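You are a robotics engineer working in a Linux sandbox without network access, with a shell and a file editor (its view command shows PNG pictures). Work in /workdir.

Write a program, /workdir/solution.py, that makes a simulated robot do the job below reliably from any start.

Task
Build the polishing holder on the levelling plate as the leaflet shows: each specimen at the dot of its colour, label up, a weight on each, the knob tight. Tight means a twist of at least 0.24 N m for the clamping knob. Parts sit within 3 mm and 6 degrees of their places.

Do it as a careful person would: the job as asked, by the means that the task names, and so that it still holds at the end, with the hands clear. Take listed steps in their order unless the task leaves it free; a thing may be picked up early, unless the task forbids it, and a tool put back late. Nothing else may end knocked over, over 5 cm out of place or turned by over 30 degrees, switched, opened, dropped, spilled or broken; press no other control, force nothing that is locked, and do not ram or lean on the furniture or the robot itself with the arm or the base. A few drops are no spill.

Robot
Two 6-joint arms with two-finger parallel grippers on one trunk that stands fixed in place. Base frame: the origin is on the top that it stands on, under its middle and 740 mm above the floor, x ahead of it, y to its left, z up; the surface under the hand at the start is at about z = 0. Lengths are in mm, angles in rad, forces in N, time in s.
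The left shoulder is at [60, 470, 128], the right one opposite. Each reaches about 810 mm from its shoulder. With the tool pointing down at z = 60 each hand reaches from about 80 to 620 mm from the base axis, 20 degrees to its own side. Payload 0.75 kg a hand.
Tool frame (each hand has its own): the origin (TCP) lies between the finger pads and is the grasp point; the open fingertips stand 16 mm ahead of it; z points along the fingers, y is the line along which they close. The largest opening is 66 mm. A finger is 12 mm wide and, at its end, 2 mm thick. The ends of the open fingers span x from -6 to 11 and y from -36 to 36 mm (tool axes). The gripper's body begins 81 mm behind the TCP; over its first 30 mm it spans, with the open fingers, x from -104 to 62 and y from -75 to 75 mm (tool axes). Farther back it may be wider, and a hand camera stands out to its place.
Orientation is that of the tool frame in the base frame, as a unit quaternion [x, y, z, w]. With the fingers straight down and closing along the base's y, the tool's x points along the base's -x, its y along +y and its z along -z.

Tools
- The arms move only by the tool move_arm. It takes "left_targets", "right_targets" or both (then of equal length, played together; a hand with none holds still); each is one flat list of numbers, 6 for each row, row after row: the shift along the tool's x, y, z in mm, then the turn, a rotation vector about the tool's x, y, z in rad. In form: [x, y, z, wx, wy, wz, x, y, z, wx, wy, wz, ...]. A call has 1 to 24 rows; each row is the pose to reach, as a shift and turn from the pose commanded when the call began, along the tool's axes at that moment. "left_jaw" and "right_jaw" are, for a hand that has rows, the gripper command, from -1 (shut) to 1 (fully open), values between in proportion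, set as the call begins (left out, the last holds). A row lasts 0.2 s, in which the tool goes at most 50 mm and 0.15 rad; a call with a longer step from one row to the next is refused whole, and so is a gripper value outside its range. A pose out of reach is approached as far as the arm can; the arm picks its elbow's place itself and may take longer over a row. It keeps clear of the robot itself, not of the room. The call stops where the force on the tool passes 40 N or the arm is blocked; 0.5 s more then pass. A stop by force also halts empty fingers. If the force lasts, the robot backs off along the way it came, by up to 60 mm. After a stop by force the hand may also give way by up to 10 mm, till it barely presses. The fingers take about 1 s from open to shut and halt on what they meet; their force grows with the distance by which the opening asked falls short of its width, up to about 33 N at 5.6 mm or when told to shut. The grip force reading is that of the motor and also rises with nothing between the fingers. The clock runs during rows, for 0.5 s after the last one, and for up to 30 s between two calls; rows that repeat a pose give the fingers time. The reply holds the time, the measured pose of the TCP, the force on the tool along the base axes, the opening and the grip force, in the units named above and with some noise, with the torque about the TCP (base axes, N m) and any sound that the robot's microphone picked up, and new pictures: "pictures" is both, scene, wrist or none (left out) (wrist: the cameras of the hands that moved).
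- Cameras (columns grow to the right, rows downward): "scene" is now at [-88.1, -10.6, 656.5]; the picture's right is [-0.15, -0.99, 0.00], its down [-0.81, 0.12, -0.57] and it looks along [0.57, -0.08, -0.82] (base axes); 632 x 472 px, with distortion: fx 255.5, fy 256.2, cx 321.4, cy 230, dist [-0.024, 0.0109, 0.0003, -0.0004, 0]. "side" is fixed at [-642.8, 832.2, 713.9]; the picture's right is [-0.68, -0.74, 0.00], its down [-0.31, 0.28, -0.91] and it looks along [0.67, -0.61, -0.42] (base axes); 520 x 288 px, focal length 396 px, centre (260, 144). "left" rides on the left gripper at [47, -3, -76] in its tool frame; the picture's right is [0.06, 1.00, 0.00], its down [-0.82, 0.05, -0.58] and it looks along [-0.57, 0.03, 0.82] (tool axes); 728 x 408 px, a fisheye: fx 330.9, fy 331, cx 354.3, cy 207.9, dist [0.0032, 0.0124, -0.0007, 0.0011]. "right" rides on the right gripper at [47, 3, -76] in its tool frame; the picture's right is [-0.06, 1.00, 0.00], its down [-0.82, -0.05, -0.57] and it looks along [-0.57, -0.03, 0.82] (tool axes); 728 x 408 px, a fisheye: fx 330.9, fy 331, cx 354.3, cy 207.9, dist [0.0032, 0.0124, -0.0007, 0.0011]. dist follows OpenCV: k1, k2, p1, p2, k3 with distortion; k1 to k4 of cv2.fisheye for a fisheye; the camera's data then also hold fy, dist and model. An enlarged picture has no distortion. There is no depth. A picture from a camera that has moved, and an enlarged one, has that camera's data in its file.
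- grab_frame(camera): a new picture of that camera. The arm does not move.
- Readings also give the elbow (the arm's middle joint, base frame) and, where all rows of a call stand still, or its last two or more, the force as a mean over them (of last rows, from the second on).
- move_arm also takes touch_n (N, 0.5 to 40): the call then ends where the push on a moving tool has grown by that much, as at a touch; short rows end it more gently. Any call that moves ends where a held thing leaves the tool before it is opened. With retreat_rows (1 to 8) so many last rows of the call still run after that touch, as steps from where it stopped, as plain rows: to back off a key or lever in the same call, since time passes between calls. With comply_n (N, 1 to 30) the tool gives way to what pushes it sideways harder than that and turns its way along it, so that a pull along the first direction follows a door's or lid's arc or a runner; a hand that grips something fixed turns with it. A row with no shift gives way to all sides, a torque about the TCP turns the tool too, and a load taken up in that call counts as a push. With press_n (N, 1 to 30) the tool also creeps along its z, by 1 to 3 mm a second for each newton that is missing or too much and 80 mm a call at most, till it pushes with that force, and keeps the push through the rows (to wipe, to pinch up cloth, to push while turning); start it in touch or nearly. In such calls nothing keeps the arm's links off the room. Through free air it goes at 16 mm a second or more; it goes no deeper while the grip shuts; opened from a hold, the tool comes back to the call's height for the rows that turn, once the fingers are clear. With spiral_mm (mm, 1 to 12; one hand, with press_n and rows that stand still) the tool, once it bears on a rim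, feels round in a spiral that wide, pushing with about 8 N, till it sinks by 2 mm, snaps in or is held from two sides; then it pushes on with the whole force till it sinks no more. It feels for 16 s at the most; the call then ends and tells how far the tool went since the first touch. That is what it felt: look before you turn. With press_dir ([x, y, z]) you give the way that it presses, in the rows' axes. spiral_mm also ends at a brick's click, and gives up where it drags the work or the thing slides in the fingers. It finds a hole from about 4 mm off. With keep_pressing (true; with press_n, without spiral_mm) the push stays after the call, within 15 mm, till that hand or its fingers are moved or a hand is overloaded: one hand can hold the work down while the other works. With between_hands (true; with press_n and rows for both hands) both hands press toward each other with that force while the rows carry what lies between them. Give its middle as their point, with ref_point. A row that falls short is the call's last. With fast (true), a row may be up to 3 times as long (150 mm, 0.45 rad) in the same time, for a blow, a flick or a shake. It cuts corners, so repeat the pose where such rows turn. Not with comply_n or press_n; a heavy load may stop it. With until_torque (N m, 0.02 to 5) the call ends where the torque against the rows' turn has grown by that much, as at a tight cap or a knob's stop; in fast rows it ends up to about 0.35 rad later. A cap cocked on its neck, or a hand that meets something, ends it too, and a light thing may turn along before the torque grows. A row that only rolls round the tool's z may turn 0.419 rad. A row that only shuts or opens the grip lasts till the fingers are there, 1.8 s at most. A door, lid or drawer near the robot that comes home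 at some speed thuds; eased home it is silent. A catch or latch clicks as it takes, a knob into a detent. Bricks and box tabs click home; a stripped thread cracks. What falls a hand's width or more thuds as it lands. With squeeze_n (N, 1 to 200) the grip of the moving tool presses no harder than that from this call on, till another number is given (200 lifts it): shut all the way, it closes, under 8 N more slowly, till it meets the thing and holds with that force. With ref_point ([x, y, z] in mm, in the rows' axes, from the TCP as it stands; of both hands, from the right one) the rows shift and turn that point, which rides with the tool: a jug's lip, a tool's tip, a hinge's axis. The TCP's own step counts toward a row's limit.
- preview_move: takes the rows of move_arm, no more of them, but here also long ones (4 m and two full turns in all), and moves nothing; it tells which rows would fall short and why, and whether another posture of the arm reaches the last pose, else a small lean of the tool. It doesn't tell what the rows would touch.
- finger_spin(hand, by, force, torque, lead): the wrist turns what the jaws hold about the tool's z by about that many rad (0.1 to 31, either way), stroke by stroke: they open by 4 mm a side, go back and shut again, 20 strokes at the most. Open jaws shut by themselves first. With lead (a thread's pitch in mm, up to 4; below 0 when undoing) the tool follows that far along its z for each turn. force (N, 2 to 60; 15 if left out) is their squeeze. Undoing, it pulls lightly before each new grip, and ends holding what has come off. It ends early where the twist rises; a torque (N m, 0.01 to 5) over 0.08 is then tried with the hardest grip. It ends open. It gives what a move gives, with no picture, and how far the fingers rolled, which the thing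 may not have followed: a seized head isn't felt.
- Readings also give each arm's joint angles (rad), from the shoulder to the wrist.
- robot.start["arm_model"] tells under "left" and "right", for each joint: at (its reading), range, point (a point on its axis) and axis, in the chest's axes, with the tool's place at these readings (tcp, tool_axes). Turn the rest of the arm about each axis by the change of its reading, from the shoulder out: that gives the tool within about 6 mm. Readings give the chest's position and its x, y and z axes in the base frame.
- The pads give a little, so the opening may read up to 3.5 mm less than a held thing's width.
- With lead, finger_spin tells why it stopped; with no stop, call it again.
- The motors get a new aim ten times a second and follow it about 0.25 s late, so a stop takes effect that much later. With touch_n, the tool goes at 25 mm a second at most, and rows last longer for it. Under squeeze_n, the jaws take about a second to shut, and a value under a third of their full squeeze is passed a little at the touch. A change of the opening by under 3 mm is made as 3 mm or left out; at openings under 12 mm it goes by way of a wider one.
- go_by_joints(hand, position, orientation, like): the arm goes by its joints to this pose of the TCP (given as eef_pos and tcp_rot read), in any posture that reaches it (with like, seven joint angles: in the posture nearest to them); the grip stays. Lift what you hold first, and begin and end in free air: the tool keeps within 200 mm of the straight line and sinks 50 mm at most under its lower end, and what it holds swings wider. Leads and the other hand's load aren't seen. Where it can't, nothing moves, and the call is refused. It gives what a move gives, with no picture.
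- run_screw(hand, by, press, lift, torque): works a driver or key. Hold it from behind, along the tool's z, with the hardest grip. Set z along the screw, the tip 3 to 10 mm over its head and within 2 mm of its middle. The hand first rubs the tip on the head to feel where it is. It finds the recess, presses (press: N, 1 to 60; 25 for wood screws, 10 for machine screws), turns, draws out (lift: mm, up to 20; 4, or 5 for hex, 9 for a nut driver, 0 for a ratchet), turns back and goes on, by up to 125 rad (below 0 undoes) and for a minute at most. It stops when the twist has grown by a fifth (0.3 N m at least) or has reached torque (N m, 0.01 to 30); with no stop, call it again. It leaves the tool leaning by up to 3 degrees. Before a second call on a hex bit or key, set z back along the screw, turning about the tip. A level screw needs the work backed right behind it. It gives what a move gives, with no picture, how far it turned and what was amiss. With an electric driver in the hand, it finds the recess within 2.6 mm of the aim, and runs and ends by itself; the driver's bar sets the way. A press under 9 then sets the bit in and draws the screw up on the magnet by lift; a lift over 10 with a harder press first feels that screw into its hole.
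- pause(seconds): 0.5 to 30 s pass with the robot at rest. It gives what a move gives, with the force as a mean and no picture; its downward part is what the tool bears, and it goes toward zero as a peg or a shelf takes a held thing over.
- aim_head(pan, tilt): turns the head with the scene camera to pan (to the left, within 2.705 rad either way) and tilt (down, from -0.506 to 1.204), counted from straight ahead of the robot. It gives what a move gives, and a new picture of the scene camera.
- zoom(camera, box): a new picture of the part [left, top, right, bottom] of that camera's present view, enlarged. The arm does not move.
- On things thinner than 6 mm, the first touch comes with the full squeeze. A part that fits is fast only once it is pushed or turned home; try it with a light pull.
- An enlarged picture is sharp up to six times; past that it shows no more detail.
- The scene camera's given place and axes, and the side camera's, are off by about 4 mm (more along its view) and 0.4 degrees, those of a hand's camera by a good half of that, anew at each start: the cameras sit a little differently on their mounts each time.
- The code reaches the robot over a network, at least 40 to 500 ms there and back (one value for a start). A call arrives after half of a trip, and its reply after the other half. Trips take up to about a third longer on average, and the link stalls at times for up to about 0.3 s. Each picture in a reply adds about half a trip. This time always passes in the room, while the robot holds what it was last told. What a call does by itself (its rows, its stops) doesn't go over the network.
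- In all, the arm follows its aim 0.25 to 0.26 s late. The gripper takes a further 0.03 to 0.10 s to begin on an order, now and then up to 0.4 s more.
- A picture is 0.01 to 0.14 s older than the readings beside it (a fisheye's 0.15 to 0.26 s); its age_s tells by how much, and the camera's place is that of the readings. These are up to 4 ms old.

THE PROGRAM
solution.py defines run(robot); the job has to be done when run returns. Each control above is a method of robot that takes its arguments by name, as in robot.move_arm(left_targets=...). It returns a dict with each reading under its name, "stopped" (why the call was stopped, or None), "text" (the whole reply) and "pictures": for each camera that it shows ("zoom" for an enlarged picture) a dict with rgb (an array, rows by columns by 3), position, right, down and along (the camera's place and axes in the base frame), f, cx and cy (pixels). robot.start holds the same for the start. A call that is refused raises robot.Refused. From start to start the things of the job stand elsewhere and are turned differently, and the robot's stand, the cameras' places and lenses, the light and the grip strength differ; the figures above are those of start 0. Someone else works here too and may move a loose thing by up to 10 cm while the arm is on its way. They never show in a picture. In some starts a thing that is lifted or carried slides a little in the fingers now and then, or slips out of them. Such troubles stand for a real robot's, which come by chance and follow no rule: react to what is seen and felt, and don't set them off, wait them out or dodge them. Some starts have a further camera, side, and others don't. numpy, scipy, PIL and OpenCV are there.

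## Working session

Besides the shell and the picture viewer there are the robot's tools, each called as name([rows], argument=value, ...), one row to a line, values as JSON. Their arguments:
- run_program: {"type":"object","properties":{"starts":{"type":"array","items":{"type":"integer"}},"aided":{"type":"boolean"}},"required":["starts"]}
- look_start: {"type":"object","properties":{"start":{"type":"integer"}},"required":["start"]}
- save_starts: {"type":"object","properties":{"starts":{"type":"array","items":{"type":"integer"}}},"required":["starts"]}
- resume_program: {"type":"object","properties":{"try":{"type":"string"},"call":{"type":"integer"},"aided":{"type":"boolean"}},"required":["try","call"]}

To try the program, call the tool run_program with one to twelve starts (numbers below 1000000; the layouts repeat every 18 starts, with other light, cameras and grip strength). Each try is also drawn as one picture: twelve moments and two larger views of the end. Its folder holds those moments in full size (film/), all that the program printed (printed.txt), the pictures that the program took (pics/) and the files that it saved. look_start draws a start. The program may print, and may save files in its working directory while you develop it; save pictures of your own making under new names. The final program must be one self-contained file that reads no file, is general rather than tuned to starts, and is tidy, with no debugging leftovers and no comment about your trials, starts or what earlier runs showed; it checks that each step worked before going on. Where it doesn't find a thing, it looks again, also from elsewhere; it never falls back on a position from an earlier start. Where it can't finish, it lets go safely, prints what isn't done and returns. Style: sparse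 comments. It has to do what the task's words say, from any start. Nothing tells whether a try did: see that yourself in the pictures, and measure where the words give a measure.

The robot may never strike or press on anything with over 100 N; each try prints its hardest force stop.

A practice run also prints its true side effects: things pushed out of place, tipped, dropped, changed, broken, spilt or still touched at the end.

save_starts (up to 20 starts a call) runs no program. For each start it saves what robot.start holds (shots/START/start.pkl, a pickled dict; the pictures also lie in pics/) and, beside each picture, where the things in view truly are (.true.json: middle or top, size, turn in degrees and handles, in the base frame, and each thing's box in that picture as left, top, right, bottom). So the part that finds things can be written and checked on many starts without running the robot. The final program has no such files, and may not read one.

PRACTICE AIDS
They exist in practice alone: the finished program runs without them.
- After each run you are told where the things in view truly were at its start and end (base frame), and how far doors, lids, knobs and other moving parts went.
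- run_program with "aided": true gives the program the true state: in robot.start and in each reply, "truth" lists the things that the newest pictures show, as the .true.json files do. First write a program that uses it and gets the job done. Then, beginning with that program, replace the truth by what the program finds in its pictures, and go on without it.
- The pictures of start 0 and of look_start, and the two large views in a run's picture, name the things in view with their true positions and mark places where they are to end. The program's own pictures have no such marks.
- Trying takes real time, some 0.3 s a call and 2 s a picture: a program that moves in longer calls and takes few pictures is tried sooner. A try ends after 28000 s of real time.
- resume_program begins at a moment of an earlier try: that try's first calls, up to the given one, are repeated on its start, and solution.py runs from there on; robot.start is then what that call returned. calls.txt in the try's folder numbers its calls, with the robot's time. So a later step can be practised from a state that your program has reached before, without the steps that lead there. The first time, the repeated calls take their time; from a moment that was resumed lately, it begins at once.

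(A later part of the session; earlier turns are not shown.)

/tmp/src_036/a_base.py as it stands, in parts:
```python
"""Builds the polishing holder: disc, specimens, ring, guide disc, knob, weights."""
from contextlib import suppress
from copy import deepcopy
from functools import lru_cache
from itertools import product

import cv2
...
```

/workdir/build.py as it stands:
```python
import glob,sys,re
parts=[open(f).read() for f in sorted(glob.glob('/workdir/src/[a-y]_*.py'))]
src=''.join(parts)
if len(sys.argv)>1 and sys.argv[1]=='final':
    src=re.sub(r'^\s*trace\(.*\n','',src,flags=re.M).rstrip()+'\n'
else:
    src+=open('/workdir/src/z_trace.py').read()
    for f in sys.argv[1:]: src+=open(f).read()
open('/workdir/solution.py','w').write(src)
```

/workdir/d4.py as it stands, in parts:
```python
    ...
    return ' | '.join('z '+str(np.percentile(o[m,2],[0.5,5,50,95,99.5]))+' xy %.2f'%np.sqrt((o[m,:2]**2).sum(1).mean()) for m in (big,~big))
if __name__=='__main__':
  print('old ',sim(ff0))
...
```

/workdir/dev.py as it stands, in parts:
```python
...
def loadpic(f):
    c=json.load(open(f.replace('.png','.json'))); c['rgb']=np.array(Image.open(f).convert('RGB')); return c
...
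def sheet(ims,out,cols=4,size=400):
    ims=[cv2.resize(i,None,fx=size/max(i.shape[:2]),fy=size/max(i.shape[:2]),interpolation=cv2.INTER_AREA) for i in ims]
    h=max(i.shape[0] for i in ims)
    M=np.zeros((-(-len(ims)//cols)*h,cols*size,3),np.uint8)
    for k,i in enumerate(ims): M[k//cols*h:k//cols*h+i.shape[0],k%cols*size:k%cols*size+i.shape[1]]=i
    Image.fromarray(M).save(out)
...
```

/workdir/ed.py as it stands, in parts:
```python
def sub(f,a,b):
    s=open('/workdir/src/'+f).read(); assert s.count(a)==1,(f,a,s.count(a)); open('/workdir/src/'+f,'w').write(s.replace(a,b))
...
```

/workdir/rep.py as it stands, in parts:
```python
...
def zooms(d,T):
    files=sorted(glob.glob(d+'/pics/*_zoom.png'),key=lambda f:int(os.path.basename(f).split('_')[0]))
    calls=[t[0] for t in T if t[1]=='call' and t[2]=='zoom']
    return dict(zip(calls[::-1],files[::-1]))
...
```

```bash
cd /workdir; python3 build.py final; cat > k19.py <<'E'
import ast,re,collections
src=open('solution.py').read(); tree=ast.parse(src)
loads=collections.Counter(); 
for n in ast.walk(tree):
    if isinstance(n,ast.Name) and isinstance(n.ctx,ast.Load): loads[n.id]+=1
    if isinstance(n,ast.Attribute) and isinstance(n.ctx,ast.Load): loads[n.attr]+=1
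for n in ast.walk(tree):
    if isinstance(n,(ast.FunctionDef,ast.ClassDef)) and not loads[n.name] and not n.name.startswith('__'): print('unused def',n.name)
    if isinstance(n,ast.Attribute) and isinstance(n.ctx,ast.Store) and not loads[n.attr]: print('unused attr',n.attr)
    if isinstance(n,(ast.Import,ast.ImportFrom)):
        for a in n.names:
            if not loads[a.asname or a.name]: print('unused import',a.name)
    if isinstance(n,ast.FunctionDef):
        used={m.id for m in ast.walk(n) if isinstance(m,ast.Name) and isinstance(m.ctx,ast.Load)}
        for m in ast.walk(n):
            if isinstance(m,ast.Name) and isinstance(m.ctx,ast.Store) and m.id not in used and m.id!='_': print('unused local',n.name,m.id)
        for a in n.args.args:
            if a.arg not in used and a.arg!='self': print('unused arg',n.name,a.arg)
for n in tree.body:
    if isinstance(n,ast.Assign):
        for m in ast.walk(n):
            if isinstance(m,ast.Name) and isinstance(m.ctx,ast.Store) and not loads[m.id]: print('unused global',m.id)
print([l for l in src.split('\n') if '#' in l and '----' not in l]); print(re.findall(r'print\(.*',src)); print(re.findall(r'open\(|pickle|time\.',src))
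print('triple blanks',len(re.findall(r'\n{4,}',src)), 'trailing ws',len(re.findall(r' \n',src)))
E
python3 k19.py; tail -30 solution.py; grep -n -B3 -A2 '^# ---' solution.py | head -60
```

```text
unused arg outline eye
unused arg outline eye
['# Sizes in mm. A loose part has its origin in its middle; the plate has it on its top face.', '# Ranges of hue, saturation and value, once the mat has been brought to MAT_COLOUR.', '        # A nearly straight elbow has to fold slowly, or its effort reads as a force on the tool.']
['print("Not done: " + ", ".join(left) if left else "The holder is built.")', 'print(f"Trouble: {trouble}")']
[]
triple blanks 0 trailing ws 0
            with suppress(*TROUBLES):
                self.draw_back()
                if hand.part:
                    self.put_down(hand)
        for hand in self.hands:
            with suppress(*TROUBLES):
                hand.park()
        left = [f"{part.kind.name} not in place" for part in self.bench.loose()]
        left += ["knob not tight"] * (not self.bench.tight)
        print("Not done: " + ", ".join(left) if left else "The holder is built.")

    def run(self):
        troubles = 0
        for _ in range(80):
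            try:
                if troubles:
                    self.recover()
                if self.step():
                    break
                troubles = 0
            except TROUBLES as trouble:
                print(f"Trouble: {trouble}")
                troubles += 1
                if troubles == 8:
                    break
        self.finish()


def run(robot):
    Job(robot).run()
22-TROUBLES = Failed, ValueError, cv2.error
23-
24-
25:# ---------------------------------------------------------------- geometry
26-
27-def unit(v):
--
98-    return np.stack([radius * np.cos(angles), radius * np.sin(angles), z + 0 * angles], -1)
99-
100-
101:# ---------------------------------------------------------------- shapes
102-
103-def segment(start, end, fractions):
--
273-RACK = Block(26, 184, 22)
274-
275-
276:# ---------------------------------------------------------------- pictures
277-
278-# Ranges of hue, saturation and value, once the mat has been brought to MAT_COLOUR.
--
539-    return match(view, shape, guesses, reach, slack, others, colour)
540-
541-
542:# ---------------------------------------------------------------- arms
543-
544-JOINTS = [0, 1, 3, 4, 5, 6]
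--
768-        return reply
769-
770-
771:# ---------------------------------------------------------------- the bench
772-
773-def stances(*leans):
--
1091-        part.seat = frame(about_z(askew), local_to(self.plate, goal[:3, 3]))
1092-
1093-
1094:# ---------------------------------------------------------------- planning
1095-
1096-DOWN = np.diag([-1.0, 1.0, -1.0])
--
1241-        return [shifted(pose, -UP * bench.gap_under(shape, pose)) for pose in poses]
1242-
1243-
1244:# ---------------------------------------------------------------- head and hands
1245-
1246-STROKE = 2.6
--
1635-        bench.tight, knob.seat = True, frame(None, UP * KNOB_HOME)
1636-
1637-
1638:# ---------------------------------------------------------------- the job
1639-
1640-class Job:
```

```bash
cd /workdir; python3 - <<'E'
from ed import sub
sub('a_base.py','"""Builds the polishing holder: disc, specimens, ring, guide disc, knob, weights."""\n','''"""Builds the polishing holder: disc, specimens, ring, guide disc, knob, weights.

Things are found by fitting their outlines to enlarged pictures. Each part is measured in the
fingers, lined up over its seat by camera, lowered, and checked once it has been let go.
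"""
''')
sub('g_hand.py','STROKE = 2.6\nTIGHT','# For the knob: half a stroke (rad), twists over the idle one (N m), and squeezes (N).\nSTROKE = 2.6\nTIGHT')
E
python3 build.py final && python3 -c "import solution; print('ok')" && grep -c trace solution.py; awk 'length>110' solution.py; head -12 solution.py; md5sum solution.py; cp solution.py /tmp/solution_final_037.py
```

```text
ok
0
"""Builds the polishing holder: disc, specimens, ring, guide disc, knob, weights.

Things are found by fitting their outlines to enlarged pictures. Each part is measured in the
fingers, lined up over its seat by camera, lowered, and checked once it has been let go.
"""
from contextlib import suppress
from copy import deepcopy
from functools import lru_cache
from itertools import product

import cv2
import numpy as np
b2b8d6c23a54daeb2c3e7ae23c48a918  solution.py
```

run_program(starts=[1009,1010,1011,1013,1014,1016,1018,1019,1020,1021,1022,1023])

```text
start 1009: the program ran to its end; ended at 879 s after 510 calls; force stops 0; side effects: none; picture: runs/037_start1009/film.png
truly, at the start (base frame, mm): specimen disc middle [253.0, 95.0, 20.0], turned -90.0 degrees; guide disc middle [447.0, 237.0, 19.0], turned 128.0 degrees; spacer ring middle [209.0, 257.0, 14.0], turned 81.0 degrees; green specimen middle [258.0, -340.0, 20.0], turned -90.0 degrees; load weight middle [320.0, -270.0, 32.0], turned -90.0 degrees; black specimen middle [100.0, -234.0, 12.0], turned -4.0 degrees; load weight middle [320.0, -340.0, 32.0], turned -90.0 degrees; yellow specimen middle [242.0, -469.0, 20.0], turned -132.0 degrees; load weight middle [320.0, -410.0, 32.0], turned -90.0 degrees; red specimen middle [258.0, -410.0, 20.0], turned -90.0 degrees; load weight middle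 [397.0, -162.0, 31.0], turned 177.0 degrees; blue specimen middle [152.0, -355.0, 16.0], turned 152.0 degrees; load weight middle [418.0, -337.0, 31.0], turned -19.0 degrees; white specimen middle [258.0, -270.0, 20.0], turned -90.0 degrees; load weight middle [380.0, -410.0, 32.0], turned -90.0 degrees; clamping knob middle [294.0, 237.0, 17.0], turned -139.0 degrees
truly, at the end (base frame, mm): specimen disc middle [270.0, -110.0, 32.0], turned -91.0 degrees; guide disc middle [270.0, -110.0, 67.0], turned 150.0 degrees; spacer ring middle [270.0, -110.0, 50.0], turned 167.0 degrees; green specimen middle [269.0, -166.0, 32.0], turned -73.0 degrees; load weight middle [318.0, -82.0, 67.0], turned 10.0 degrees; black specimen middle [318.0, -139.0, 32.0], turned 14.0 degrees; load weight middle [221.0, -82.0, 67.0], turned -78.0 degrees; yellow specimen middle [318.0, -82.0, 32.0], turned 12.0 degrees; load weight middle [269.0, -54.0, 67.0], turned -134.0 degrees; red specimen middle [270.0, -54.0, 32.0], turned -171.0 degrees; load weight middle [221.0, -138.0, 67.0], turned -171.0 degrees; blue specimen middle [222.0, -81.0, 32.0], turned 111.0 degrees; load weight middle [269.0, -166.0, 67.0], turned 21.0 degrees; white specimen middle [220.0, -137.0, 32.0], turned -69.0 degrees; load weight middle [318.0, -138.0, 67.0], turned -31.0 degrees; clamping knob middle [270.0, -110.0, 87.0], turned 17.0 degrees
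The holder is built.

start 1010: the program ran to its end; ended at 858 s after 493 calls; force stops 0; side effects: none; picture: runs/037_start1010/film.png
truly, at the start (base frame, mm): specimen disc middle [210.0, 189.0, 20.0], turned -92.0 degrees; guide disc middle [435.0, 311.0, 19.0], turned -120.0 degrees; spacer ring middle [213.0, 349.0, 14.0], turned 31.0 degrees; green specimen middle [225.0, -238.0, 20.0], turned -168.0 degrees; load weight middle [320.0, -170.0, 32.0], turned -90.0 degrees; black specimen middle [118.0, -156.0, 12.0], turned 150.0 degrees; load weight middle [320.0, -240.0, 32.0], turned -90.0 degrees; yellow specimen middle [205.0, -383.0, 20.0], turned 104.0 degrees; load weight middle [320.0, -310.0, 32.0], turned -90.0 degrees; red specimen middle [295.0, -377.0, 20.0], turned -88.0 degrees; load weight middle [380.0, -170.0, 32.0], turned -90.0 degrees; blue specimen middle [88.0, -244.0, 12.0], turned 32.0 degrees; load weight middle [462.0, -264.0, 31.0], turned -57.0 degrees; white specimen middle [274.0, -161.0, 20.0], turned 75.0 degrees; load weight middle [360.0, -386.0, 31.0], turned -114.0 degrees; clamping knob middle [274.0, 380.0, 14.0], turned 136.0 degrees
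truly, at the end (base frame, mm): specimen disc middle [270.0, -10.0, 32.0], turned -90.0 degrees; guide disc middle [270.0, -10.0, 67.0], turned -150.0 degrees; spacer ring middle [271.0, -11.0, 50.0], turned 11.0 degrees; green specimen middle [269.0, -67.0, 32.0], turned -159.0 degrees; load weight middle [318.0, 19.0, 67.0], turned 62.0 degrees; black specimen middle [318.0, -39.0, 32.0], turned 178.0 degrees; load weight middle [318.0, -39.0, 67.0], turned -52.0 degrees; yellow specimen middle [319.0, 17.0, 32.0], turned -146.0 degrees; load weight middle [221.0, -38.0, 67.0], turned -52.0 degrees; red specimen middle [270.0, 45.0, 32.0], turned 170.0 degrees; load weight middle [221.0, 18.0, 67.0], turned -98.0 degrees; blue specimen middle [221.0, 18.0, 32.0], turned -27.0 degrees; load weight middle [269.0, 46.0, 67.0], turned 169.0 degrees; white specimen middle [221.0, -39.0, 32.0], turned 132.0 degrees; load weight middle [269.0, -66.0, 67.0], turned -73.0 degrees; clamping knob middle [270.0, -10.0, 87.0], turned -113.0 degrees
The holder is built.

start 1011: the program ran to its end; ended at 955 s after 463 calls; force stops 0; side effects: none; picture: runs/037_start1011/film.png
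truly, at the start (base frame, mm): specimen disc middle [213.0, 145.0, 20.0], turned 167.0 degrees; guide disc middle [494.0, 270.0, 18.0], turned 147.0 degrees; spacer ring middle [230.0, 295.0, 14.0], turned 163.0 degrees; green specimen middle [263.0, -282.0, 20.0], turned 92.0 degrees; load weight middle [320.0, -220.0, 32.0], turned -90.0 degrees; black specimen middle [177.0, -190.0, 20.0], turned -58.0 degrees; load weight middle [320.0, -290.0, 32.0], turned -90.0 degrees; yellow specimen middle [209.0, -340.0, 20.0], turned -17.0 degrees; load weight middle [311.0, -431.0, 31.0], turned 16.0 degrees; red specimen middle [261.0, -404.0, 20.0], turned -143.0 degrees; load weight middle [460.0, -247.0, 31.0], turned 159.0 degrees; blue specimen middle [189.0, -271.0, 20.0], turned 12.0 degrees; load weight middle [380.0, -290.0, 32.0], turned -90.0 degrees; white specimen middle [258.0, -220.0, 20.0], turned -90.0 degrees; load weight middle [460.0, -355.0, 31.0], turned -127.0 degrees; clamping knob middle [339.0, 181.0, 17.0], turned -78.0 degrees
truly, at the end (base frame, mm): specimen disc middle [270.0, -60.0, 32.0], turned 150.0 degrees; guide disc middle [270.0, -60.0, 67.0], turned 90.0 degrees; spacer ring middle [271.0, -60.0, 50.0], turned -156.0 degrees; green specimen middle [270.0, -116.0, 32.0], turned 108.0 degrees; load weight middle [271.0, -4.0, 67.0], turned -166.0 degrees; black specimen middle [319.0, -88.0, 32.0], turned -19.0 degrees; load weight middle [319.0, -32.0, 67.0], turned 13.0 degrees; yellow specimen middle [319.0, -31.0, 32.0], turned 96.0 degrees; load weight middle [270.0, -116.0, 67.0], turned 77.0 degrees; red specimen middle [270.0, -3.0, 32.0], turned 135.0 degrees; load weight middle [222.0, -87.0, 67.0], turned -155.0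 degrees; blue specimen middle [221.0, -31.0, 32.0], turned -9.0 degrees; load weight middle [222.0, -31.0, 67.0], turned -82.0 degrees; white specimen middle [222.0, -88.0, 32.0], turned -55.0 degrees; load weight middle [319.0, -88.0, 67.0], turned -68.0 degrees; clamping knob middle [270.0, -60.0, 87.0], turned 110.0 degrees
The holder is built.

start 1013: the program ran to its end; ended at 1629 s after 927 calls; force stops 0; side effects: none; picture: runs/037_start1013/film.png
truly, at the start (base frame, mm): specimen disc middle [210.0, 197.0, 20.0], turned 103.0 degrees; guide disc middle [402.0, 327.0, 19.0], turned 109.0 degrees; spacer ring middle [191.0, 361.0, 14.0], turned 153.0 degrees; green specimen middle [254.0, -259.0, 20.0], turned -19.0 degrees; load weight middle [320.0, -170.0, 32.0], turned -90.0 degrees; black specimen middle [170.0, -170.0, 20.0], turned 57.0 degrees; load weight middle [320.0, -240.0, 32.0], turned -90.0 degrees; yellow specimen middle [176.0, -386.0, 20.0], turned 15.0 degrees; load weight middle [330.0, -358.0, 31.0], turned -141.0 degrees; red specimen middle [225.0, -342.0, 20.0], turned -88.0 degrees; load weight middle [408.0, -192.0, 31.0], turned 63.0 degrees; blue specimen middle [154.0, -261.0, 17.0], turned 54.0 degrees; load weight middle [442.0, -287.0, 31.0], turned -31.0 degrees; white specimen middle [258.0, -170.0, 20.0], turned -90.0 degrees; load weight middle [399.0, -370.0, 31.0], turned -80.0 degrees; clamping knob middle [277.0, 376.0, 15.0], turned 58.0 degrees
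truly, at the end (base frame, mm): specimen disc middle [270.0, -10.0, 32.0], turned 90.0 degrees; guide disc middle [270.0, -10.0, 67.0], turned 90.0 degrees; spacer ring middle [270.0, -10.0, 50.0], turned 120.0 degrees; green specimen middle [269.0, -66.0, 32.0], turned 4.0 degrees; load weight middle [271.0, 46.0, 67.0], turned 151.0 degrees; black specimen middle [319.0, -38.0, 32.0], turned 94.0 degrees; load weight middle [222.0, 18.0, 67.0], turned -89.0 degrees; yellow specimen middle [319.0, 18.0, 32.0], turned 138.0 degrees; load weight middle [319.0, -38.0, 67.0], turned -92.0 degrees; red specimen middle [271.0, 46.0, 32.0], turned 157.0 degrees; load weight middle [319.0, 18.0, 67.0], turned -152.0 degrees; blue specimen middle [221.0, 18.0, 32.0], turned 20.0 degrees; load weight middle [270.0, -66.0, 67.0], turned 18.0 degrees; white specimen middle [221.0, -39.0, 32.0], turned -48.0 degrees; load weight middle [221.0, -38.0, 67.0], turned -26.0 degrees; clamping knob middle [270.0, -10.0, 87.0], turned -115.0 degrees
Trouble: the clamping knob does not sit right
Trouble: the clamping knob is not where it was
Trouble: the clamping knob is not where it was
Trouble: no way to take the clamping knob
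Trouble: the clamping knob is not where it was
Trouble: the clamping knob is not where it was
Trouble: the clamping knob is not seen
The holder is built.

start 1014: the program ran to its end; ended at 982 s after 473 calls; force stops 0; side effects: none; picture: runs/037_start1014/film.png
truly, at the start (base frame, mm): specimen disc middle [253.0, 195.0, 20.0], turned -90.0 degrees; guide disc middle [461.0, 348.0, 19.0], turned -49.0 degrees; spacer ring middle [53.0, 158.0, 6.0], turned -97.0 degrees; green specimen middle [226.0, -288.0, 20.0], turned -32.0 degrees; load weight middle [316.0, -134.0, 31.0], turned 65.0 degrees; black specimen middle [111.0, -38.0, 12.0], turned -43.0 degrees; load weight middle [320.0, -240.0, 32.0], turned -90.0 degrees; yellow specimen middle [178.0, -350.0, 20.0], turned -118.0 degrees; load weight middle [340.0, -371.0, 31.0], turned 98.0 degrees; red specimen middle [276.0, -360.0, 20.0], turned -56.0 degrees; load weight middle [458.0, -164.0, 31.0], turned -53.0 degrees; blue specimen middle [122.0, -286.0, 12.0], turned -102.0 degrees; load weight middle [437.0, -277.0, 31.0], turned -161.0 degrees; white specimen middle [266.0, -172.0, 20.0], turned 86.0 degrees; load weight middle [407.0, -342.0, 31.0], turned 70.0 degrees; clamping knob middle [244.0, 334.0, 17.0], turned 66.0 degrees
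truly, at the end (base frame, mm): specimen disc middle [270.0, -11.0, 32.0], turned -90.0 degrees; guide disc middle [270.0, -11.0, 67.0], turned -90.0 degrees; spacer ring middle [270.0, -11.0, 50.0], turned -75.0 degrees; green specimen middle [270.0, -67.0, 32.0], turned -19.0 degrees; load weight middle [270.0, 46.0, 67.0], turned -91.0 degrees; black specimen middle [319.0, -39.0, 32.0], turned 46.0 degrees; load weight middle [319.0, 17.0, 67.0], turned 68.0 degrees; yellow specimen middle [319.0, 17.0, 32.0], turned -32.0 degrees; load weight middle [269.0, -67.0, 67.0], turned 132.0 degrees; red specimen middle [270.0, 46.0, 32.0], turned -167.0 degrees; load weight middle [319.0, -39.0, 67.0], turned 169.0 degrees; blue specimen middle [221.0, 18.0, 32.0], turned -141.0 degrees; load weight middle [221.0, -39.0, 67.0], turned -125.0 degrees; white specimen middle [222.0, -39.0, 32.0], turned 112.0 degrees; load weight middle [221.0, 17.0, 67.0], turned 96.0 degrees; clamping knob middle [270.0, -10.0, 87.0], turned 32.0 degrees
The holder is built.

start 1016: the program ran to its end; ended at 1003 s after 551 calls; force stops 1, the hardest at 40 N; side effects: none; picture: runs/037_start1016/film.png
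truly, at the start (base frame, mm): specimen disc middle [253.0, 245.0, 20.0], turned -90.0 degrees; guide disc middle [403.0, 338.0, 19.0], turned -90.0 degrees; spacer ring middle [109.0, 287.0, 6.0], turned -122.0 degrees; green specimen middle [258.0, -190.0, 20.0], turned -90.0 degrees; load weight middle [320.0, -120.0, 32.0], turned -90.0 degrees; black specimen middle [143.0, -162.0, 12.0], turned -85.0 degrees; load weight middle [320.0, -190.0, 32.0], turned -90.0 degrees; yellow specimen middle [45.0, -247.0, 12.0], turned -47.0 degrees; load weight middle [320.0, -260.0, 32.0], turned -90.0 degrees; red specimen middle [287.0, -311.0, 20.0], turned -66.0 degrees; load weight middle [434.0, -121.0, 31.0], turned -135.0 degrees; blue specimen middle [203.0, -235.0, 20.0], turned -141.0 degrees; load weight middle [399.0, -209.0, 32.0], turned -72.0 degrees; white specimen middle [258.0, -120.0, 20.0], turned -90.0 degrees; load weight middle [400.0, -351.0, 23.0], turned 176.0 degrees; clamping knob middle [285.0, 375.0, 17.0], turned -90.0 degrees
truly, at the end (base frame, mm): specimen disc middle [270.0, 40.0, 32.0], turned -90.0 degrees; guide disc middle [270.0, 40.0, 67.0], turned -150.0 degrees; spacer ring middle [270.0, 40.0, 50.0], turned -149.0 degrees; green specimen middle [271.0, -16.0, 32.0], turned -84.0 degrees; load weight middle [271.0, 96.0, 67.0], turned 54.0 degrees; black specimen middle [319.0, 13.0, 32.0], turned -56.0 degrees; load weight middle [222.0, 68.0, 67.0], turned -100.0 degrees; yellow specimen middle [319.0, 68.0, 32.0], turned 60.0 degrees; load weight middle [270.0, -17.0, 67.0], turned -64.0 degrees; red specimen middle [271.0, 96.0, 32.0], turned 147.0 degrees; load weight middle [222.0, 11.0, 67.0], turned -99.0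 degrees; blue specimen middle [222.0, 68.0, 32.0], turned -144.0 degrees; load weight middle [320.0, 68.0, 67.0], turned -26.0 degrees; white specimen middle [222.0, 12.0, 32.0], turned -63.0 degrees; load weight middle [319.0, 11.0, 67.0], turned -138.0 degrees; clamping knob middle [270.0, 40.0, 87.0], turned -123.0 degrees
Trouble: the left arm stopped: stopped in row 6 (left hand): the force on the tool passed its limit at 40 N (the readings are from after the stop); the commanded pose is now the measured one
The holder is built.

start 1018: the program ran to its end; ended at 915 s after 505 calls; force stops 0; side effects: none; picture: runs/037_start1018/film.png
truly, at the start (base frame, mm): specimen disc middle [253.0, 95.0, 20.0], turned -90.0 degrees; guide disc middle [459.0, 187.0, 19.0], turned 94.0 degrees; spacer ring middle [335.0, 281.0, 11.0], turned -98.0 degrees; green specimen middle [258.0, -340.0, 20.0], turned -90.0 degrees; load weight middle [280.0, -293.0, 20.0], turned 143.0 degrees; black specimen middle [41.0, -133.0, 12.0], turned -146.0 degrees; load weight middle [320.0, -340.0, 32.0], turned -90.0 degrees; yellow specimen middle [14.0, -284.0, 12.0], turned 163.0 degrees; load weight middle [294.0, -393.0, 31.0], turned 48.0 degrees; red specimen middle [276.0, -463.0, 20.0], turned -55.0 degrees; load weight middle [408.0, -213.0, 31.0], turned 71.0 degrees; blue specimen middle [190.0, -290.0, 20.0], turned 98.0 degrees; load weight middle [380.0, -340.0, 32.0], turned -90.0 degrees; white specimen middle [252.0, -269.0, 20.0], turned -91.0 degrees; load weight middle [422.0, -405.0, 31.0], turned 109.0 degrees; clamping knob middle [261.0, 257.0, 17.0], turned -44.0 degrees
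truly, at the end (base frame, mm): specimen disc middle [270.0, -110.0, 32.0], turned -90.0 degrees; guide disc middle [270.0, -110.0, 67.0], turned 89.0 degrees; spacer ring middle [270.0, -111.0, 50.0], turned 124.0 degrees; green specimen middle [269.0, -167.0, 32.0], turned -59.0 degrees; load weight middle [271.0, -54.0, 67.0], turned -171.0 degrees; black specimen middle [318.0, -139.0, 32.0], turned -134.0 degrees; load weight middle [319.0, -138.0, 67.0], turned -47.0 degrees; yellow specimen middle [318.0, -83.0, 32.0], turned -140.0 degrees; load weight middle [320.0, -83.0, 67.0], turned 160.0 degrees; red specimen middle [270.0, -54.0, 32.0], turned -118.0 degrees; load weight middle [269.0, -166.0, 67.0], turned 87.0 degrees; blue specimen middle [221.0, -82.0, 32.0], turned 74.0 degrees; load weight middle [222.0, -82.0, 67.0], turned -73.0 degrees; white specimen middle [222.0, -139.0, 32.0], turned -70.0 degrees; load weight middle [221.0, -137.0, 67.0], turned 158.0 degrees; clamping knob middle [270.0, -110.0, 87.0], turned 132.0 degrees
Trouble: the black specimen has moved
The holder is built.

start 1019: the program ran to its end; ended at 906 s after 496 calls; force stops 0; side effects: none; picture: runs/037_start1019/film.png
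truly, at the start (base frame, mm): specimen disc middle [253.0, 195.0, 20.0], turned -90.0 degrees; guide disc middle [438.0, 362.0, 19.0], turned -1.0 degrees; spacer ring middle [5.0, 140.0, 6.0], turned -19.0 degrees; green specimen middle [258.0, -240.0, 20.0], turned -90.0 degrees; load weight middle [320.0, -170.0, 32.0], turned -90.0 degrees; black specimen middle [151.0, -153.0, 16.0], turned 10.0 degrees; load weight middle [320.0, -240.0, 32.0], turned -90.0 degrees; yellow specimen middle [27.0, -282.0, 12.0], turned -153.0 degrees; load weight middle [303.0, -345.0, 31.0], turned 156.0 degrees; red specimen middle [258.0, -310.0, 20.0], turned -90.0 degrees; load weight middle [406.0, -180.0, 31.0], turned -122.0 degrees; blue specimen middle [62.0, -215.0, 12.0], turned -51.0 degrees; load weight middle [415.0, -256.0, 31.0], turned -48.0 degrees; white specimen middle [222.0, -181.0, 20.0], turned 25.0 degrees; load weight middle [348.0, -350.0, 31.0], turned 70.0 degrees; clamping knob middle [269.0, 342.0, 17.0], turned -67.0 degrees
truly, at the end (base frame, mm): specimen disc middle [270.0, -11.0, 32.0], turned -90.0 degrees; guide disc middle [269.0, -10.0, 67.0], turned -30.0 degrees; spacer ring middle [270.0, -11.0, 50.0], turned -52.0 degrees; green specimen middle [270.0, -67.0, 32.0], turned -80.0 degrees; load weight middle [270.0, 46.0, 67.0], turned 6.0 degrees; black specimen middle [318.0, -39.0, 32.0], turned -44.0 degrees; load weight middle [269.0, -67.0, 67.0], turned -78.0 degrees; yellow specimen middle [319.0, 17.0, 32.0], turned -98.0 degrees; load weight middle [317.0, -39.0, 67.0], turned -156.0 degrees; red specimen middle [270.0, 46.0, 32.0], turned 154.0 degrees; load weight middle [318.0, 18.0, 67.0], turned 12.0 degrees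; blue specimen middle [221.0, 17.0, 32.0], turned -101.0 degrees; load weight middle [221.0, 17.0, 67.0], turned -34.0 degrees; white specimen middle [221.0, -39.0, 32.0], turned 44.0 degrees; load weight middle [221.0, -39.0, 67.0], turned 121.0 degrees; clamping knob middle [270.0, -10.0, 87.0], turned -41.0 degrees
Trouble: the right arm stopped: stopped in row 7 (right hand): the held thing left the tool; the commanded pose is now the measured one
The holder is built.

start 1020: the program ran to its end; ended at 858 s after 515 calls; force stops 0; side effects: none; picture: runs/037_start1020/film.png
truly, at the start (base frame, mm): specimen disc middle [253.0, 195.0, 20.0], turned -90.0 degrees; guide disc middle [403.0, 288.0, 19.0], turned -90.0 degrees; spacer ring middle [6.0, 266.0, 6.0], turned -121.0 degrees; green specimen middle [219.0, -245.0, 20.0], turned 52.0 degrees; load weight middle [320.0, -170.0, 32.0], turned -90.0 degrees; black specimen middle [122.0, -115.0, 12.0], turned -69.0 degrees; load weight middle [320.0, -240.0, 32.0], turned -90.0 degrees; yellow specimen middle [47.0, -271.0, 12.0], turned -173.0 degrees; load weight middle [286.0, -356.0, 31.0], turned 168.0 degrees; red specimen middle [216.0, -336.0, 20.0], turned -72.0 degrees; load weight middle [498.0, -160.0, 12.0], turned -158.0 degrees; blue specimen middle [36.0, -81.0, 12.0], turned 100.0 degrees; load weight middle [380.0, -240.0, 32.0], turned -90.0 degrees; white specimen middle [202.0, -174.0, 20.0], turned 152.0 degrees; load weight middle [380.0, -310.0, 32.0], turned -90.0 degrees; clamping knob middle [283.0, 367.0, 17.0], turned -148.0 degrees
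truly, at the end (base frame, mm): specimen disc middle [270.0, -10.0, 32.0], turned -89.0 degrees; guide disc middle [270.0, -10.0, 67.0], turned -150.0 degrees; spacer ring middle [270.0, -10.0, 50.0], turned -60.0 degrees; green specimen middle [271.0, -66.0, 32.0], turned 56.0 degrees; load weight middle [270.0, 47.0, 67.0], turned 136.0 degrees; black specimen middle [320.0, -37.0, 32.0], turned -41.0 degrees; load weight middle [319.0, 18.0, 67.0], turned 62.0 degrees; yellow specimen middle [319.0, 19.0, 32.0], turned -85.0 degrees; load weight middle [221.0, -39.0, 67.0], turned -160.0 degrees; red specimen middle [269.0, 47.0, 32.0], turned 163.0 degrees; load weight middle [270.0, -66.0, 67.0], turned -119.0 degrees; blue specimen middle [222.0, 17.0, 32.0], turned 115.0 degrees; load weight middle [222.0, 18.0, 67.0], turned -89.0 degrees; white specimen middle [223.0, -39.0, 32.0], turned -179.0 degrees; load weight middle [319.0, -38.0, 67.0], turned -49.0 degrees; clamping knob middle [270.0, -10.0, 87.0], turned 113.0 degrees
The holder is built.

start 1021: the program ran to its end; ended at 927 s after 552 calls; force stops 0; side effects: none; picture: runs/037_start1021/film.png
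truly, at the start (base frame, mm): specimen disc middle [253.0, 195.0, 20.0], turned -90.0 degrees; guide disc middle [470.0, 328.0, 19.0], turned -82.0 degrees; spacer ring middle [94.0, 192.0, 6.0], turned -91.0 degrees; green specimen middle [258.0, -240.0, 20.0], turned -90.0 degrees; load weight middle [320.0, -170.0, 32.0], turned -90.0 degrees; black specimen middle [41.0, -115.0, 12.0], turned -70.0 degrees; load weight middle [320.0, -240.0, 32.0], turned -90.0 degrees; yellow specimen middle [236.0, -361.0, 20.0], turned 169.0 degrees; load weight middle [314.0, -352.0, 31.0], turned -178.0 degrees; red specimen middle [258.0, -310.0, 20.0], turned -90.0 degrees; load weight middle [371.0, -85.0, 31.0], turned 173.0 degrees; blue specimen middle [48.0, -309.0, 12.0], turned 94.0 degrees; load weight middle [380.0, -240.0, 32.0], turned -90.0 degrees; white specimen middle [258.0, -170.0, 20.0], turned -90.0 degrees; load weight middle [512.0, -314.0, 12.0], turned -46.0 degrees; clamping knob middle [324.0, 382.0, 13.0], turned -126.0 degrees
truly, at the end (base frame, mm): specimen disc middle [270.0, -10.0, 32.0], turned -90.0 degrees; guide disc middle [270.0, -10.0, 67.0], turned -151.0 degrees; spacer ring middle [270.0, -11.0, 50.0], turned -80.0 degrees; green specimen middle [270.0, -67.0, 32.0], turned -81.0 degrees; load weight middle [271.0, 46.0, 67.0], turned 44.0 degrees; black specimen middle [318.0, -39.0, 32.0], turned -39.0 degrees; load weight middle [319.0, 18.0, 67.0], turned 50.0 degrees; yellow specimen middle [319.0, 18.0, 32.0], turned -70.0 degrees; load weight middle [221.0, -38.0, 67.0], turned -136.0 degrees; red specimen middle [270.0, 46.0, 32.0], turned 167.0 degrees; load weight middle [318.0, -39.0, 67.0], turned 71.0 degrees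; blue specimen middle [221.0, 19.0, 32.0], turned -23.0 degrees; load weight middle [222.0, 18.0, 67.0], turned -86.0 degrees; white specimen middle [222.0, -38.0, 32.0], turned -59.0 degrees; load weight middle [269.0, -66.0, 67.0], turned -109.0 degrees; clamping knob middle [270.0, -10.0, 87.0], turned -22.0 degrees
Trouble: the right arm stopped: stopped in row 8 (right hand): the held thing left the tool; the commanded pose is now the measured one
The holder is built.

start 1022: the program ran to its end; ended at 907 s after 512 calls; force stops 0; side effects: none; picture: runs/037_start1022/film.png
truly, at the start (base frame, mm): specimen disc middle [253.0, 195.0, 20.0], turned -90.0 degrees; guide disc middle [462.0, 286.0, 19.0], turned -93.0 degrees; spacer ring middle [67.0, 262.0, 6.0], turned 19.0 degrees; green specimen middle [265.0, -293.0, 20.0], turned -41.0 degrees; load weight middle [319.0, -134.0, 31.0], turned -176.0 degrees; black specimen middle [72.0, -148.0, 12.0], turned 27.0 degrees; load weight middle [320.0, -240.0, 32.0], turned -90.0 degrees; yellow specimen middle [14.0, -237.0, 12.0], turned 3.0 degrees; load weight middle [339.0, -385.0, 31.0], turned -39.0 degrees; red specimen middle [261.0, -353.0, 20.0], turned 61.0 degrees; load weight middle [431.0, -211.0, 31.0], turned -25.0 degrees; blue specimen middle [206.0, -262.0, 20.0], turned 104.0 degrees; load weight middle [441.0, -263.0, 31.0], turned 54.0 degrees; white specimen middle [258.0, -170.0, 20.0], turned -90.0 degrees; load weight middle [418.0, -320.0, 31.0], turned -152.0 degrees; clamping knob middle [272.0, 319.0, 17.0], turned 143.0 degrees
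truly, at the end (base frame, mm): specimen disc middle [270.0, -10.0, 32.0], turned -90.0 degrees; guide disc middle [270.0, -10.0, 67.0], turned -150.0 degrees; spacer ring middle [270.0, -10.0, 50.0], turned 33.0 degrees; green specimen middle [270.0, -67.0, 32.0], turned -17.0 degrees; load weight middle [271.0, 46.0, 67.0], turned 70.0 degrees; black specimen middle [319.0, -38.0, 32.0], turned 42.0 degrees; load weight middle [318.0, 17.0, 67.0], turned 71.0 degrees; yellow specimen middle [319.0, 18.0, 32.0], turned 58.0 degrees; load weight middle [222.0, 18.0, 67.0], turned -20.0 degrees; red specimen middle [270.0, 46.0, 32.0], turned -18.0 degrees; load weight middle [222.0, -38.0, 67.0], turned 2.0 degrees; blue specimen middle [222.0, 18.0, 32.0], turned 71.0 degrees; load weight middle [318.0, -39.0, 67.0], turned 111.0 degrees; white specimen middle [222.0, -38.0, 32.0], turned -77.0 degrees; load weight middle [270.0, -66.0, 67.0], turned -127.0 degrees; clamping knob middle [270.0, -10.0, 87.0], turned -79.0 degrees
Trouble: the blue specimen has moved
The holder is built.

start 1023: the program ran to its end; ended at 1110 s after 554 calls; force stops 0; side effects: none; picture: runs/037_start1023/film.png
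truly, at the start (base frame, mm): specimen disc middle [253.0, 195.0, 20.0], turned -90.0 degrees; guide disc middle [461.0, 364.0, 19.0], turned -112.0 degrees; spacer ring middle [92.0, 147.0, 6.0], turned -21.0 degrees; green specimen middle [216.0, -241.0, 20.0], turned 54.0 degrees; load weight middle [344.0, -95.0, 33.0], turned 15.0 degrees; black specimen middle [66.0, -56.0, 12.0], turned 174.0 degrees; load weight middle [320.0, -240.0, 32.0], turned -90.0 degrees; yellow specimen middle [99.0, -291.0, 12.0], turned -73.0 degrees; load weight middle [320.0, -310.0, 32.0], turned -90.0 degrees; red specimen middle [189.0, -342.0, 20.0], turned 9.0 degrees; load weight middle [472.0, -137.0, 20.0], turned -23.0 degrees; blue specimen middle [55.0, -165.0, 12.0], turned -175.0 degrees; load weight middle [380.0, -240.0, 32.0], turned -90.0 degrees; white specimen middle [258.0, -170.0, 20.0], turned -90.0 degrees; load weight middle [380.0, -310.0, 32.0], turned -90.0 degrees; clamping knob middle [296.0, 349.0, 17.0], turned 67.0 degrees
truly, at the end (base frame, mm): specimen disc middle [270.0, -10.0, 32.0], turned -150.0 degrees; guide disc middle [270.0, -10.0, 67.0], turned -150.0 degrees; spacer ring middle [270.0, -11.0, 50.0], turned 1.0 degrees; green specimen middle [270.0, -67.0, 32.0], turned 50.0 degrees; load weight middle [319.0, -39.0, 67.0], turned -102.0 degrees; black specimen middle [318.0, -39.0, 32.0], turned -47.0 degrees; load weight middle [271.0, 45.0, 67.0], turned 148.0 degrees; yellow specimen middle [318.0, 17.0, 32.0], turned 4.0 degrees; load weight middle [269.0, -67.0, 67.0], turned -52.0 degrees; red specimen middle [270.0, 46.0, 32.0], turned -134.0 degrees; load weight middle [222.0, 18.0, 67.0], turned 158.0 degrees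; blue specimen middle [221.0, 18.0, 32.0], turned 138.0 degrees; load weight middle [319.0, 17.0, 67.0], turned 72.0 degrees; white specimen middle [221.0, -39.0, 32.0], turned -60.0 degrees; load weight middle [221.0, -38.0, 67.0], turned -37.0 degrees; clamping knob middle [270.0, -10.0, 87.0], turned 20.0 degrees
Trouble: the specimen disc has moved
Trouble: the right arm stopped: out of reach
The holder is built.
```

```bash
cd /workdir; ls runs/037_start1013 runs/037_start1013/pics | head -20; ls runs/037_start1013/pics | wc -l; sed -n 255,300p runs/037_start1013/calls.txt | cut -c1-150
```

```text
runs/037_start1013:
calls.txt
film
film.png
pics
printed.txt
solution.py

runs/037_start1013/pics:
000_left.json
000_left.png
000_right.json
000_right.png
000_scene.json
000_scene.png
000_side.json
000_side.png
006_scene.json
006_scene.png
007_zoom.json
872
255 489.3 s zoom
256 491.0 s move_arm
257 492.2 s move_arm
258 493.5 s move_arm
259 496.6 s move_arm
260 499.1 s move_arm
261 501.5 s move_arm
262 502.8 s move_arm
263 505.4 s move_arm
264 505.7 s zoom
265 510.7 s move_arm
266 511.1 s zoom
267 511.7 s zoom
268 512.8 s zoom
269 513.5 s zoom
270 514.1 s zoom
271 515.4 s zoom
272 516.6 s zoom
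273 517.2 s zoom
274 519.0 s zoom
275 520.8 s zoom
276 522.6 s zoom
277 523.2 s zoom
278 523.8 s zoom
279 524.9 s zoom
280 525.5 s zoom
281 526.6 s zoom
282 528.1 s zoom
283 528.6 s zoom
284 529.3 s zoom
285 530.5 s zoom
286 531.0 s zoom
287 532.3 s zoom
288 533.5 s zoom
289 534.1 s zoom
290 535.9 s zoom
291 537.8 s zoom
292 539.4 s zoom
293 540.0 s zoom
294 540.6 s zoom
295 541.7 s zoom
296 542.2 s zoom
297 543.2 s zoom
298 544.6 s zoom
299 545.3 s zoom
300 545.8 s zoom
```

View /workdir/runs/037_start1013/film.png

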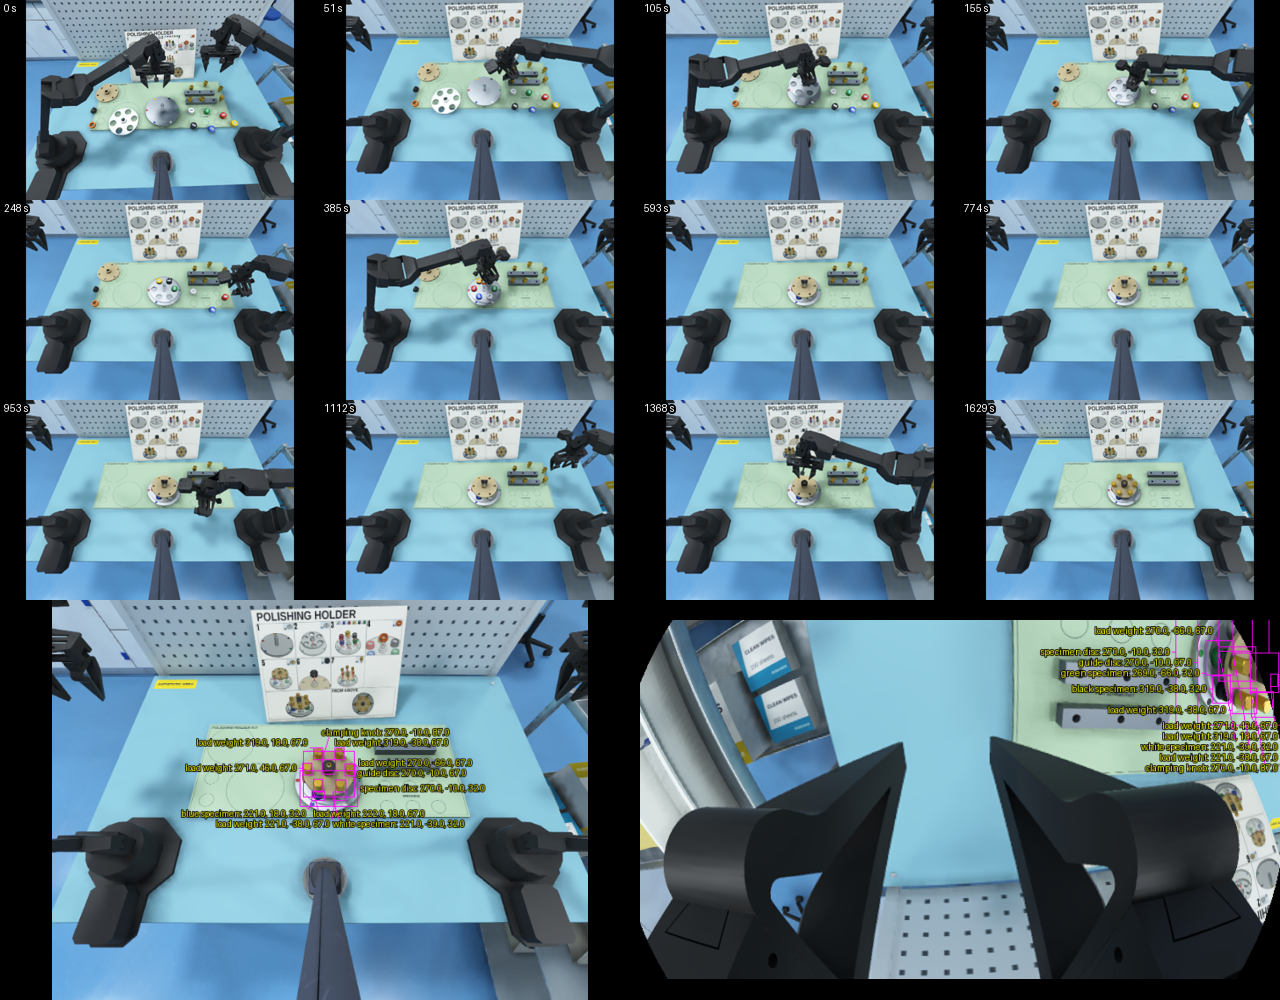

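```bash
cd /workdir; export OMP_NUM_THREADS=1; cat > k20.py <<'E'
from dev import *
def zoomfiles(run):
    d='/workdir/runs/'+run
    files=sorted(glob.glob(d+'/pics/*_zoom.png'),key=lambda f:int(os.path.basename(f).split('_')[0]))
    calls=[int(l.split()[0]) for l in open(d+'/calls.txt') if l.split()[-1]=='zoom']
    return dict(zip(calls[::-1],files[::-1]))
if __name__=='__main__':
    Z=zoomfiles(sys.argv[1]); ims=[]
    for n in map(int,sys.argv[4:]):
        im=loadpic(Z[n])['rgb'].copy(); cv2.putText(im,str(n),(4,24),0,.9,(255,255,0),2); ims.append(im)
    sheet(ims,'v/a.png',int(sys.argv[2]),int(sys.argv[3]))
E
sed -n 240,256p runs/037_start1013/calls.txt | tr '\n' ';'; python3 k20.py 037_start1013 3 480 255 264 266
```

```text
240 458.4 s move_arm;241 460.0 s move_arm;242 462.5 s move_arm;243 467.2 s move_arm;244 467.6 s zoom;245 471.9 s move_arm;246 472.3 s zoom;247 474.8 s move_arm;248 475.2 s zoom;249 477.8 s move_arm;250 479.1 s move_arm;251 481.6 s move_arm;252 486.3 s move_arm;253 486.7 s zoom;254 488.9 s move_arm;255 489.3 s zoom;256 491.0 s move_arm;
```

View /workdir/v/a.png

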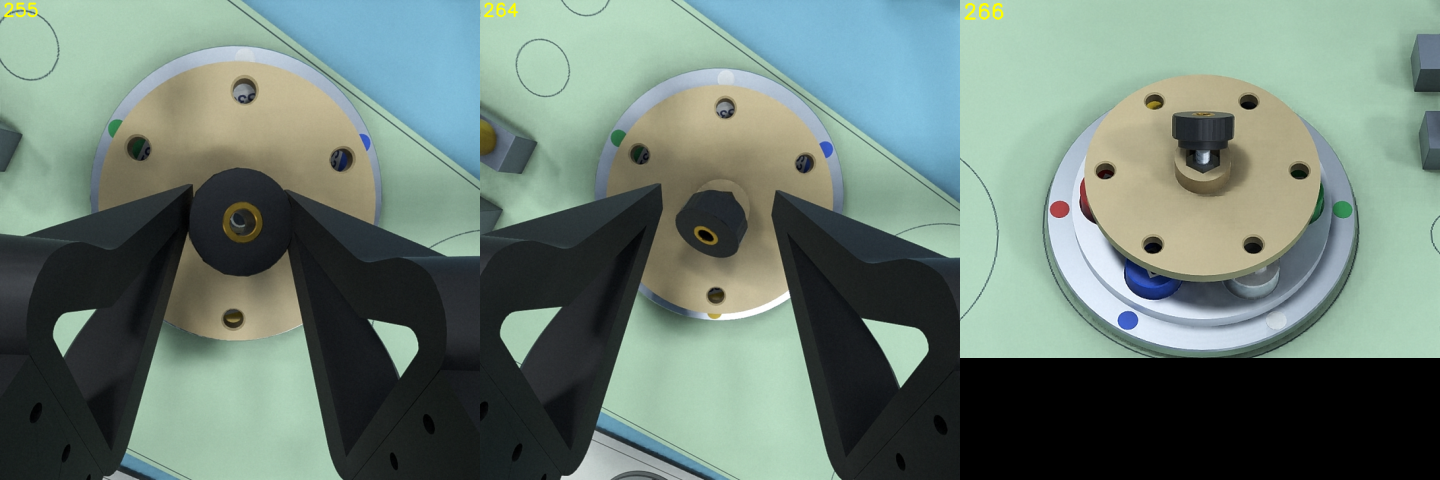

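```bash
cd /workdir; python3 build.py
```

```text
(no output)
```

run_program(starts=[1013,1016])

```text
start 1013: the program ran to its end; ended at 1021 s after 521 calls; force stops 0; side effects: none; picture: runs/038_start1013/film.png
truly, at the start (base frame, mm): specimen disc middle [210.0, 197.0, 20.0], turned 103.0 degrees; guide disc middle [402.0, 327.0, 19.0], turned 109.0 degrees; spacer ring middle [191.0, 361.0, 14.0], turned 153.0 degrees; green specimen middle [254.0, -259.0, 20.0], turned -19.0 degrees; load weight middle [320.0, -170.0, 32.0], turned -90.0 degrees; black specimen middle [170.0, -170.0, 20.0], turned 57.0 degrees; load weight middle [320.0, -240.0, 32.0], turned -90.0 degrees; yellow specimen middle [176.0, -386.0, 20.0], turned 15.0 degrees; load weight middle [330.0, -358.0, 31.0], turned -141.0 degrees; red specimen middle [225.0, -342.0, 20.0], turned -88.0 degrees; load weight middle [408.0, -192.0, 31.0], turned 63.0 degrees; blue specimen middle [154.0, -261.0, 17.0], turned 54.0 degrees; load weight middle [442.0, -287.0, 31.0], turned -31.0 degrees; white specimen middle [258.0, -170.0, 20.0], turned -90.0 degrees; load weight middle [399.0, -370.0, 31.0], turned -80.0 degrees; clamping knob middle [277.0, 376.0, 15.0], turned 58.0 degrees
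truly, at the end (base frame, mm): specimen disc middle [270.0, -10.0, 32.0], turned 89.0 degrees; guide disc middle [270.0, -10.0, 67.0], turned 90.0 degrees; spacer ring middle [271.0, -10.0, 50.0], turned 113.0 degrees; green specimen middle [270.0, -66.0, 32.0], turned -4.0 degrees; load weight middle [271.0, 46.0, 67.0], turned 154.0 degrees; black specimen middle [318.0, -39.0, 32.0], turned 92.0 degrees; load weight middle [319.0, 18.0, 67.0], turned 50.0 degrees; yellow specimen middle [320.0, 17.0, 32.0], turned -154.0 degrees; load weight middle [319.0, -39.0, 67.0], turned -84.0 degrees; red specimen middle [271.0, 46.0, 32.0], turned 157.0 degrees; load weight middle [222.0, 18.0, 67.0], turned 71.0 degrees; blue specimen middle [222.0, 19.0, 32.0], turned 19.0 degrees; load weight middle [270.0, -67.0, 67.0], turned -2.0 degrees; white specimen middle [221.0, -37.0, 32.0], turned -52.0 degrees; load weight middle [222.0, -38.0, 67.0], turned -19.0 degrees; clamping knob middle [270.0, -10.0, 87.0], turned -107.0 degrees
The holder is built.

start 1016: the program ran to its end; ended at 831 s after 441 calls; force stops 0; side effects: none; picture: runs/038_start1016/film.png
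truly, at the start (base frame, mm): specimen disc middle [253.0, 245.0, 20.0], turned -90.0 degrees; guide disc middle [403.0, 338.0, 19.0], turned -90.0 degrees; spacer ring middle [109.0, 287.0, 6.0], turned -122.0 degrees; green specimen middle [258.0, -190.0, 20.0], turned -90.0 degrees; load weight middle [320.0, -120.0, 32.0], turned -90.0 degrees; black specimen middle [143.0, -162.0, 12.0], turned -85.0 degrees; load weight middle [320.0, -190.0, 32.0], turned -90.0 degrees; yellow specimen middle [45.0, -247.0, 12.0], turned -47.0 degrees; load weight middle [320.0, -260.0, 32.0], turned -90.0 degrees; red specimen middle [287.0, -311.0, 20.0], turned -66.0 degrees; load weight middle [434.0, -121.0, 31.0], turned -135.0 degrees; blue specimen middle [203.0, -235.0, 20.0], turned -141.0 degrees; load weight middle [399.0, -209.0, 32.0], turned -72.0 degrees; white specimen middle [258.0, -120.0, 20.0], turned -90.0 degrees; load weight middle [400.0, -351.0, 23.0], turned 176.0 degrees; clamping knob middle [285.0, 375.0, 17.0], turned -90.0 degrees
truly, at the end (base frame, mm): specimen disc middle [270.0, 40.0, 32.0], turned -90.0 degrees; guide disc middle [270.0, 40.0, 67.0], turned -150.0 degrees; spacer ring middle [270.0, 40.0, 50.0], turned -106.0 degrees; green specimen middle [270.0, -16.0, 32.0], turned -89.0 degrees; load weight middle [271.0, 96.0, 67.0], turned 64.0 degrees; black specimen middle [318.0, 12.0, 32.0], turned -60.0 degrees; load weight middle [319.0, 68.0, 67.0], turned 85.0 degrees; yellow specimen middle [319.0, 69.0, 32.0], turned 57.0 degrees; load weight middle [318.0, 11.0, 67.0], turned -58.0 degrees; red specimen middle [270.0, 97.0, 32.0], turned 146.0 degrees; load weight middle [221.0, 12.0, 67.0], turned -115.0 degrees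; blue specimen middle [222.0, 69.0, 32.0], turned -135.0 degrees; load weight middle [270.0, -17.0, 67.0], turned -44.0 degrees; white specimen middle [221.0, 13.0, 32.0], turned -69.0 degrees; load weight middle [221.0, 68.0, 67.0], turned -179.0 degrees; clamping knob middle [270.0, 40.0, 87.0], turned -135.0 degrees
The holder is built.
```

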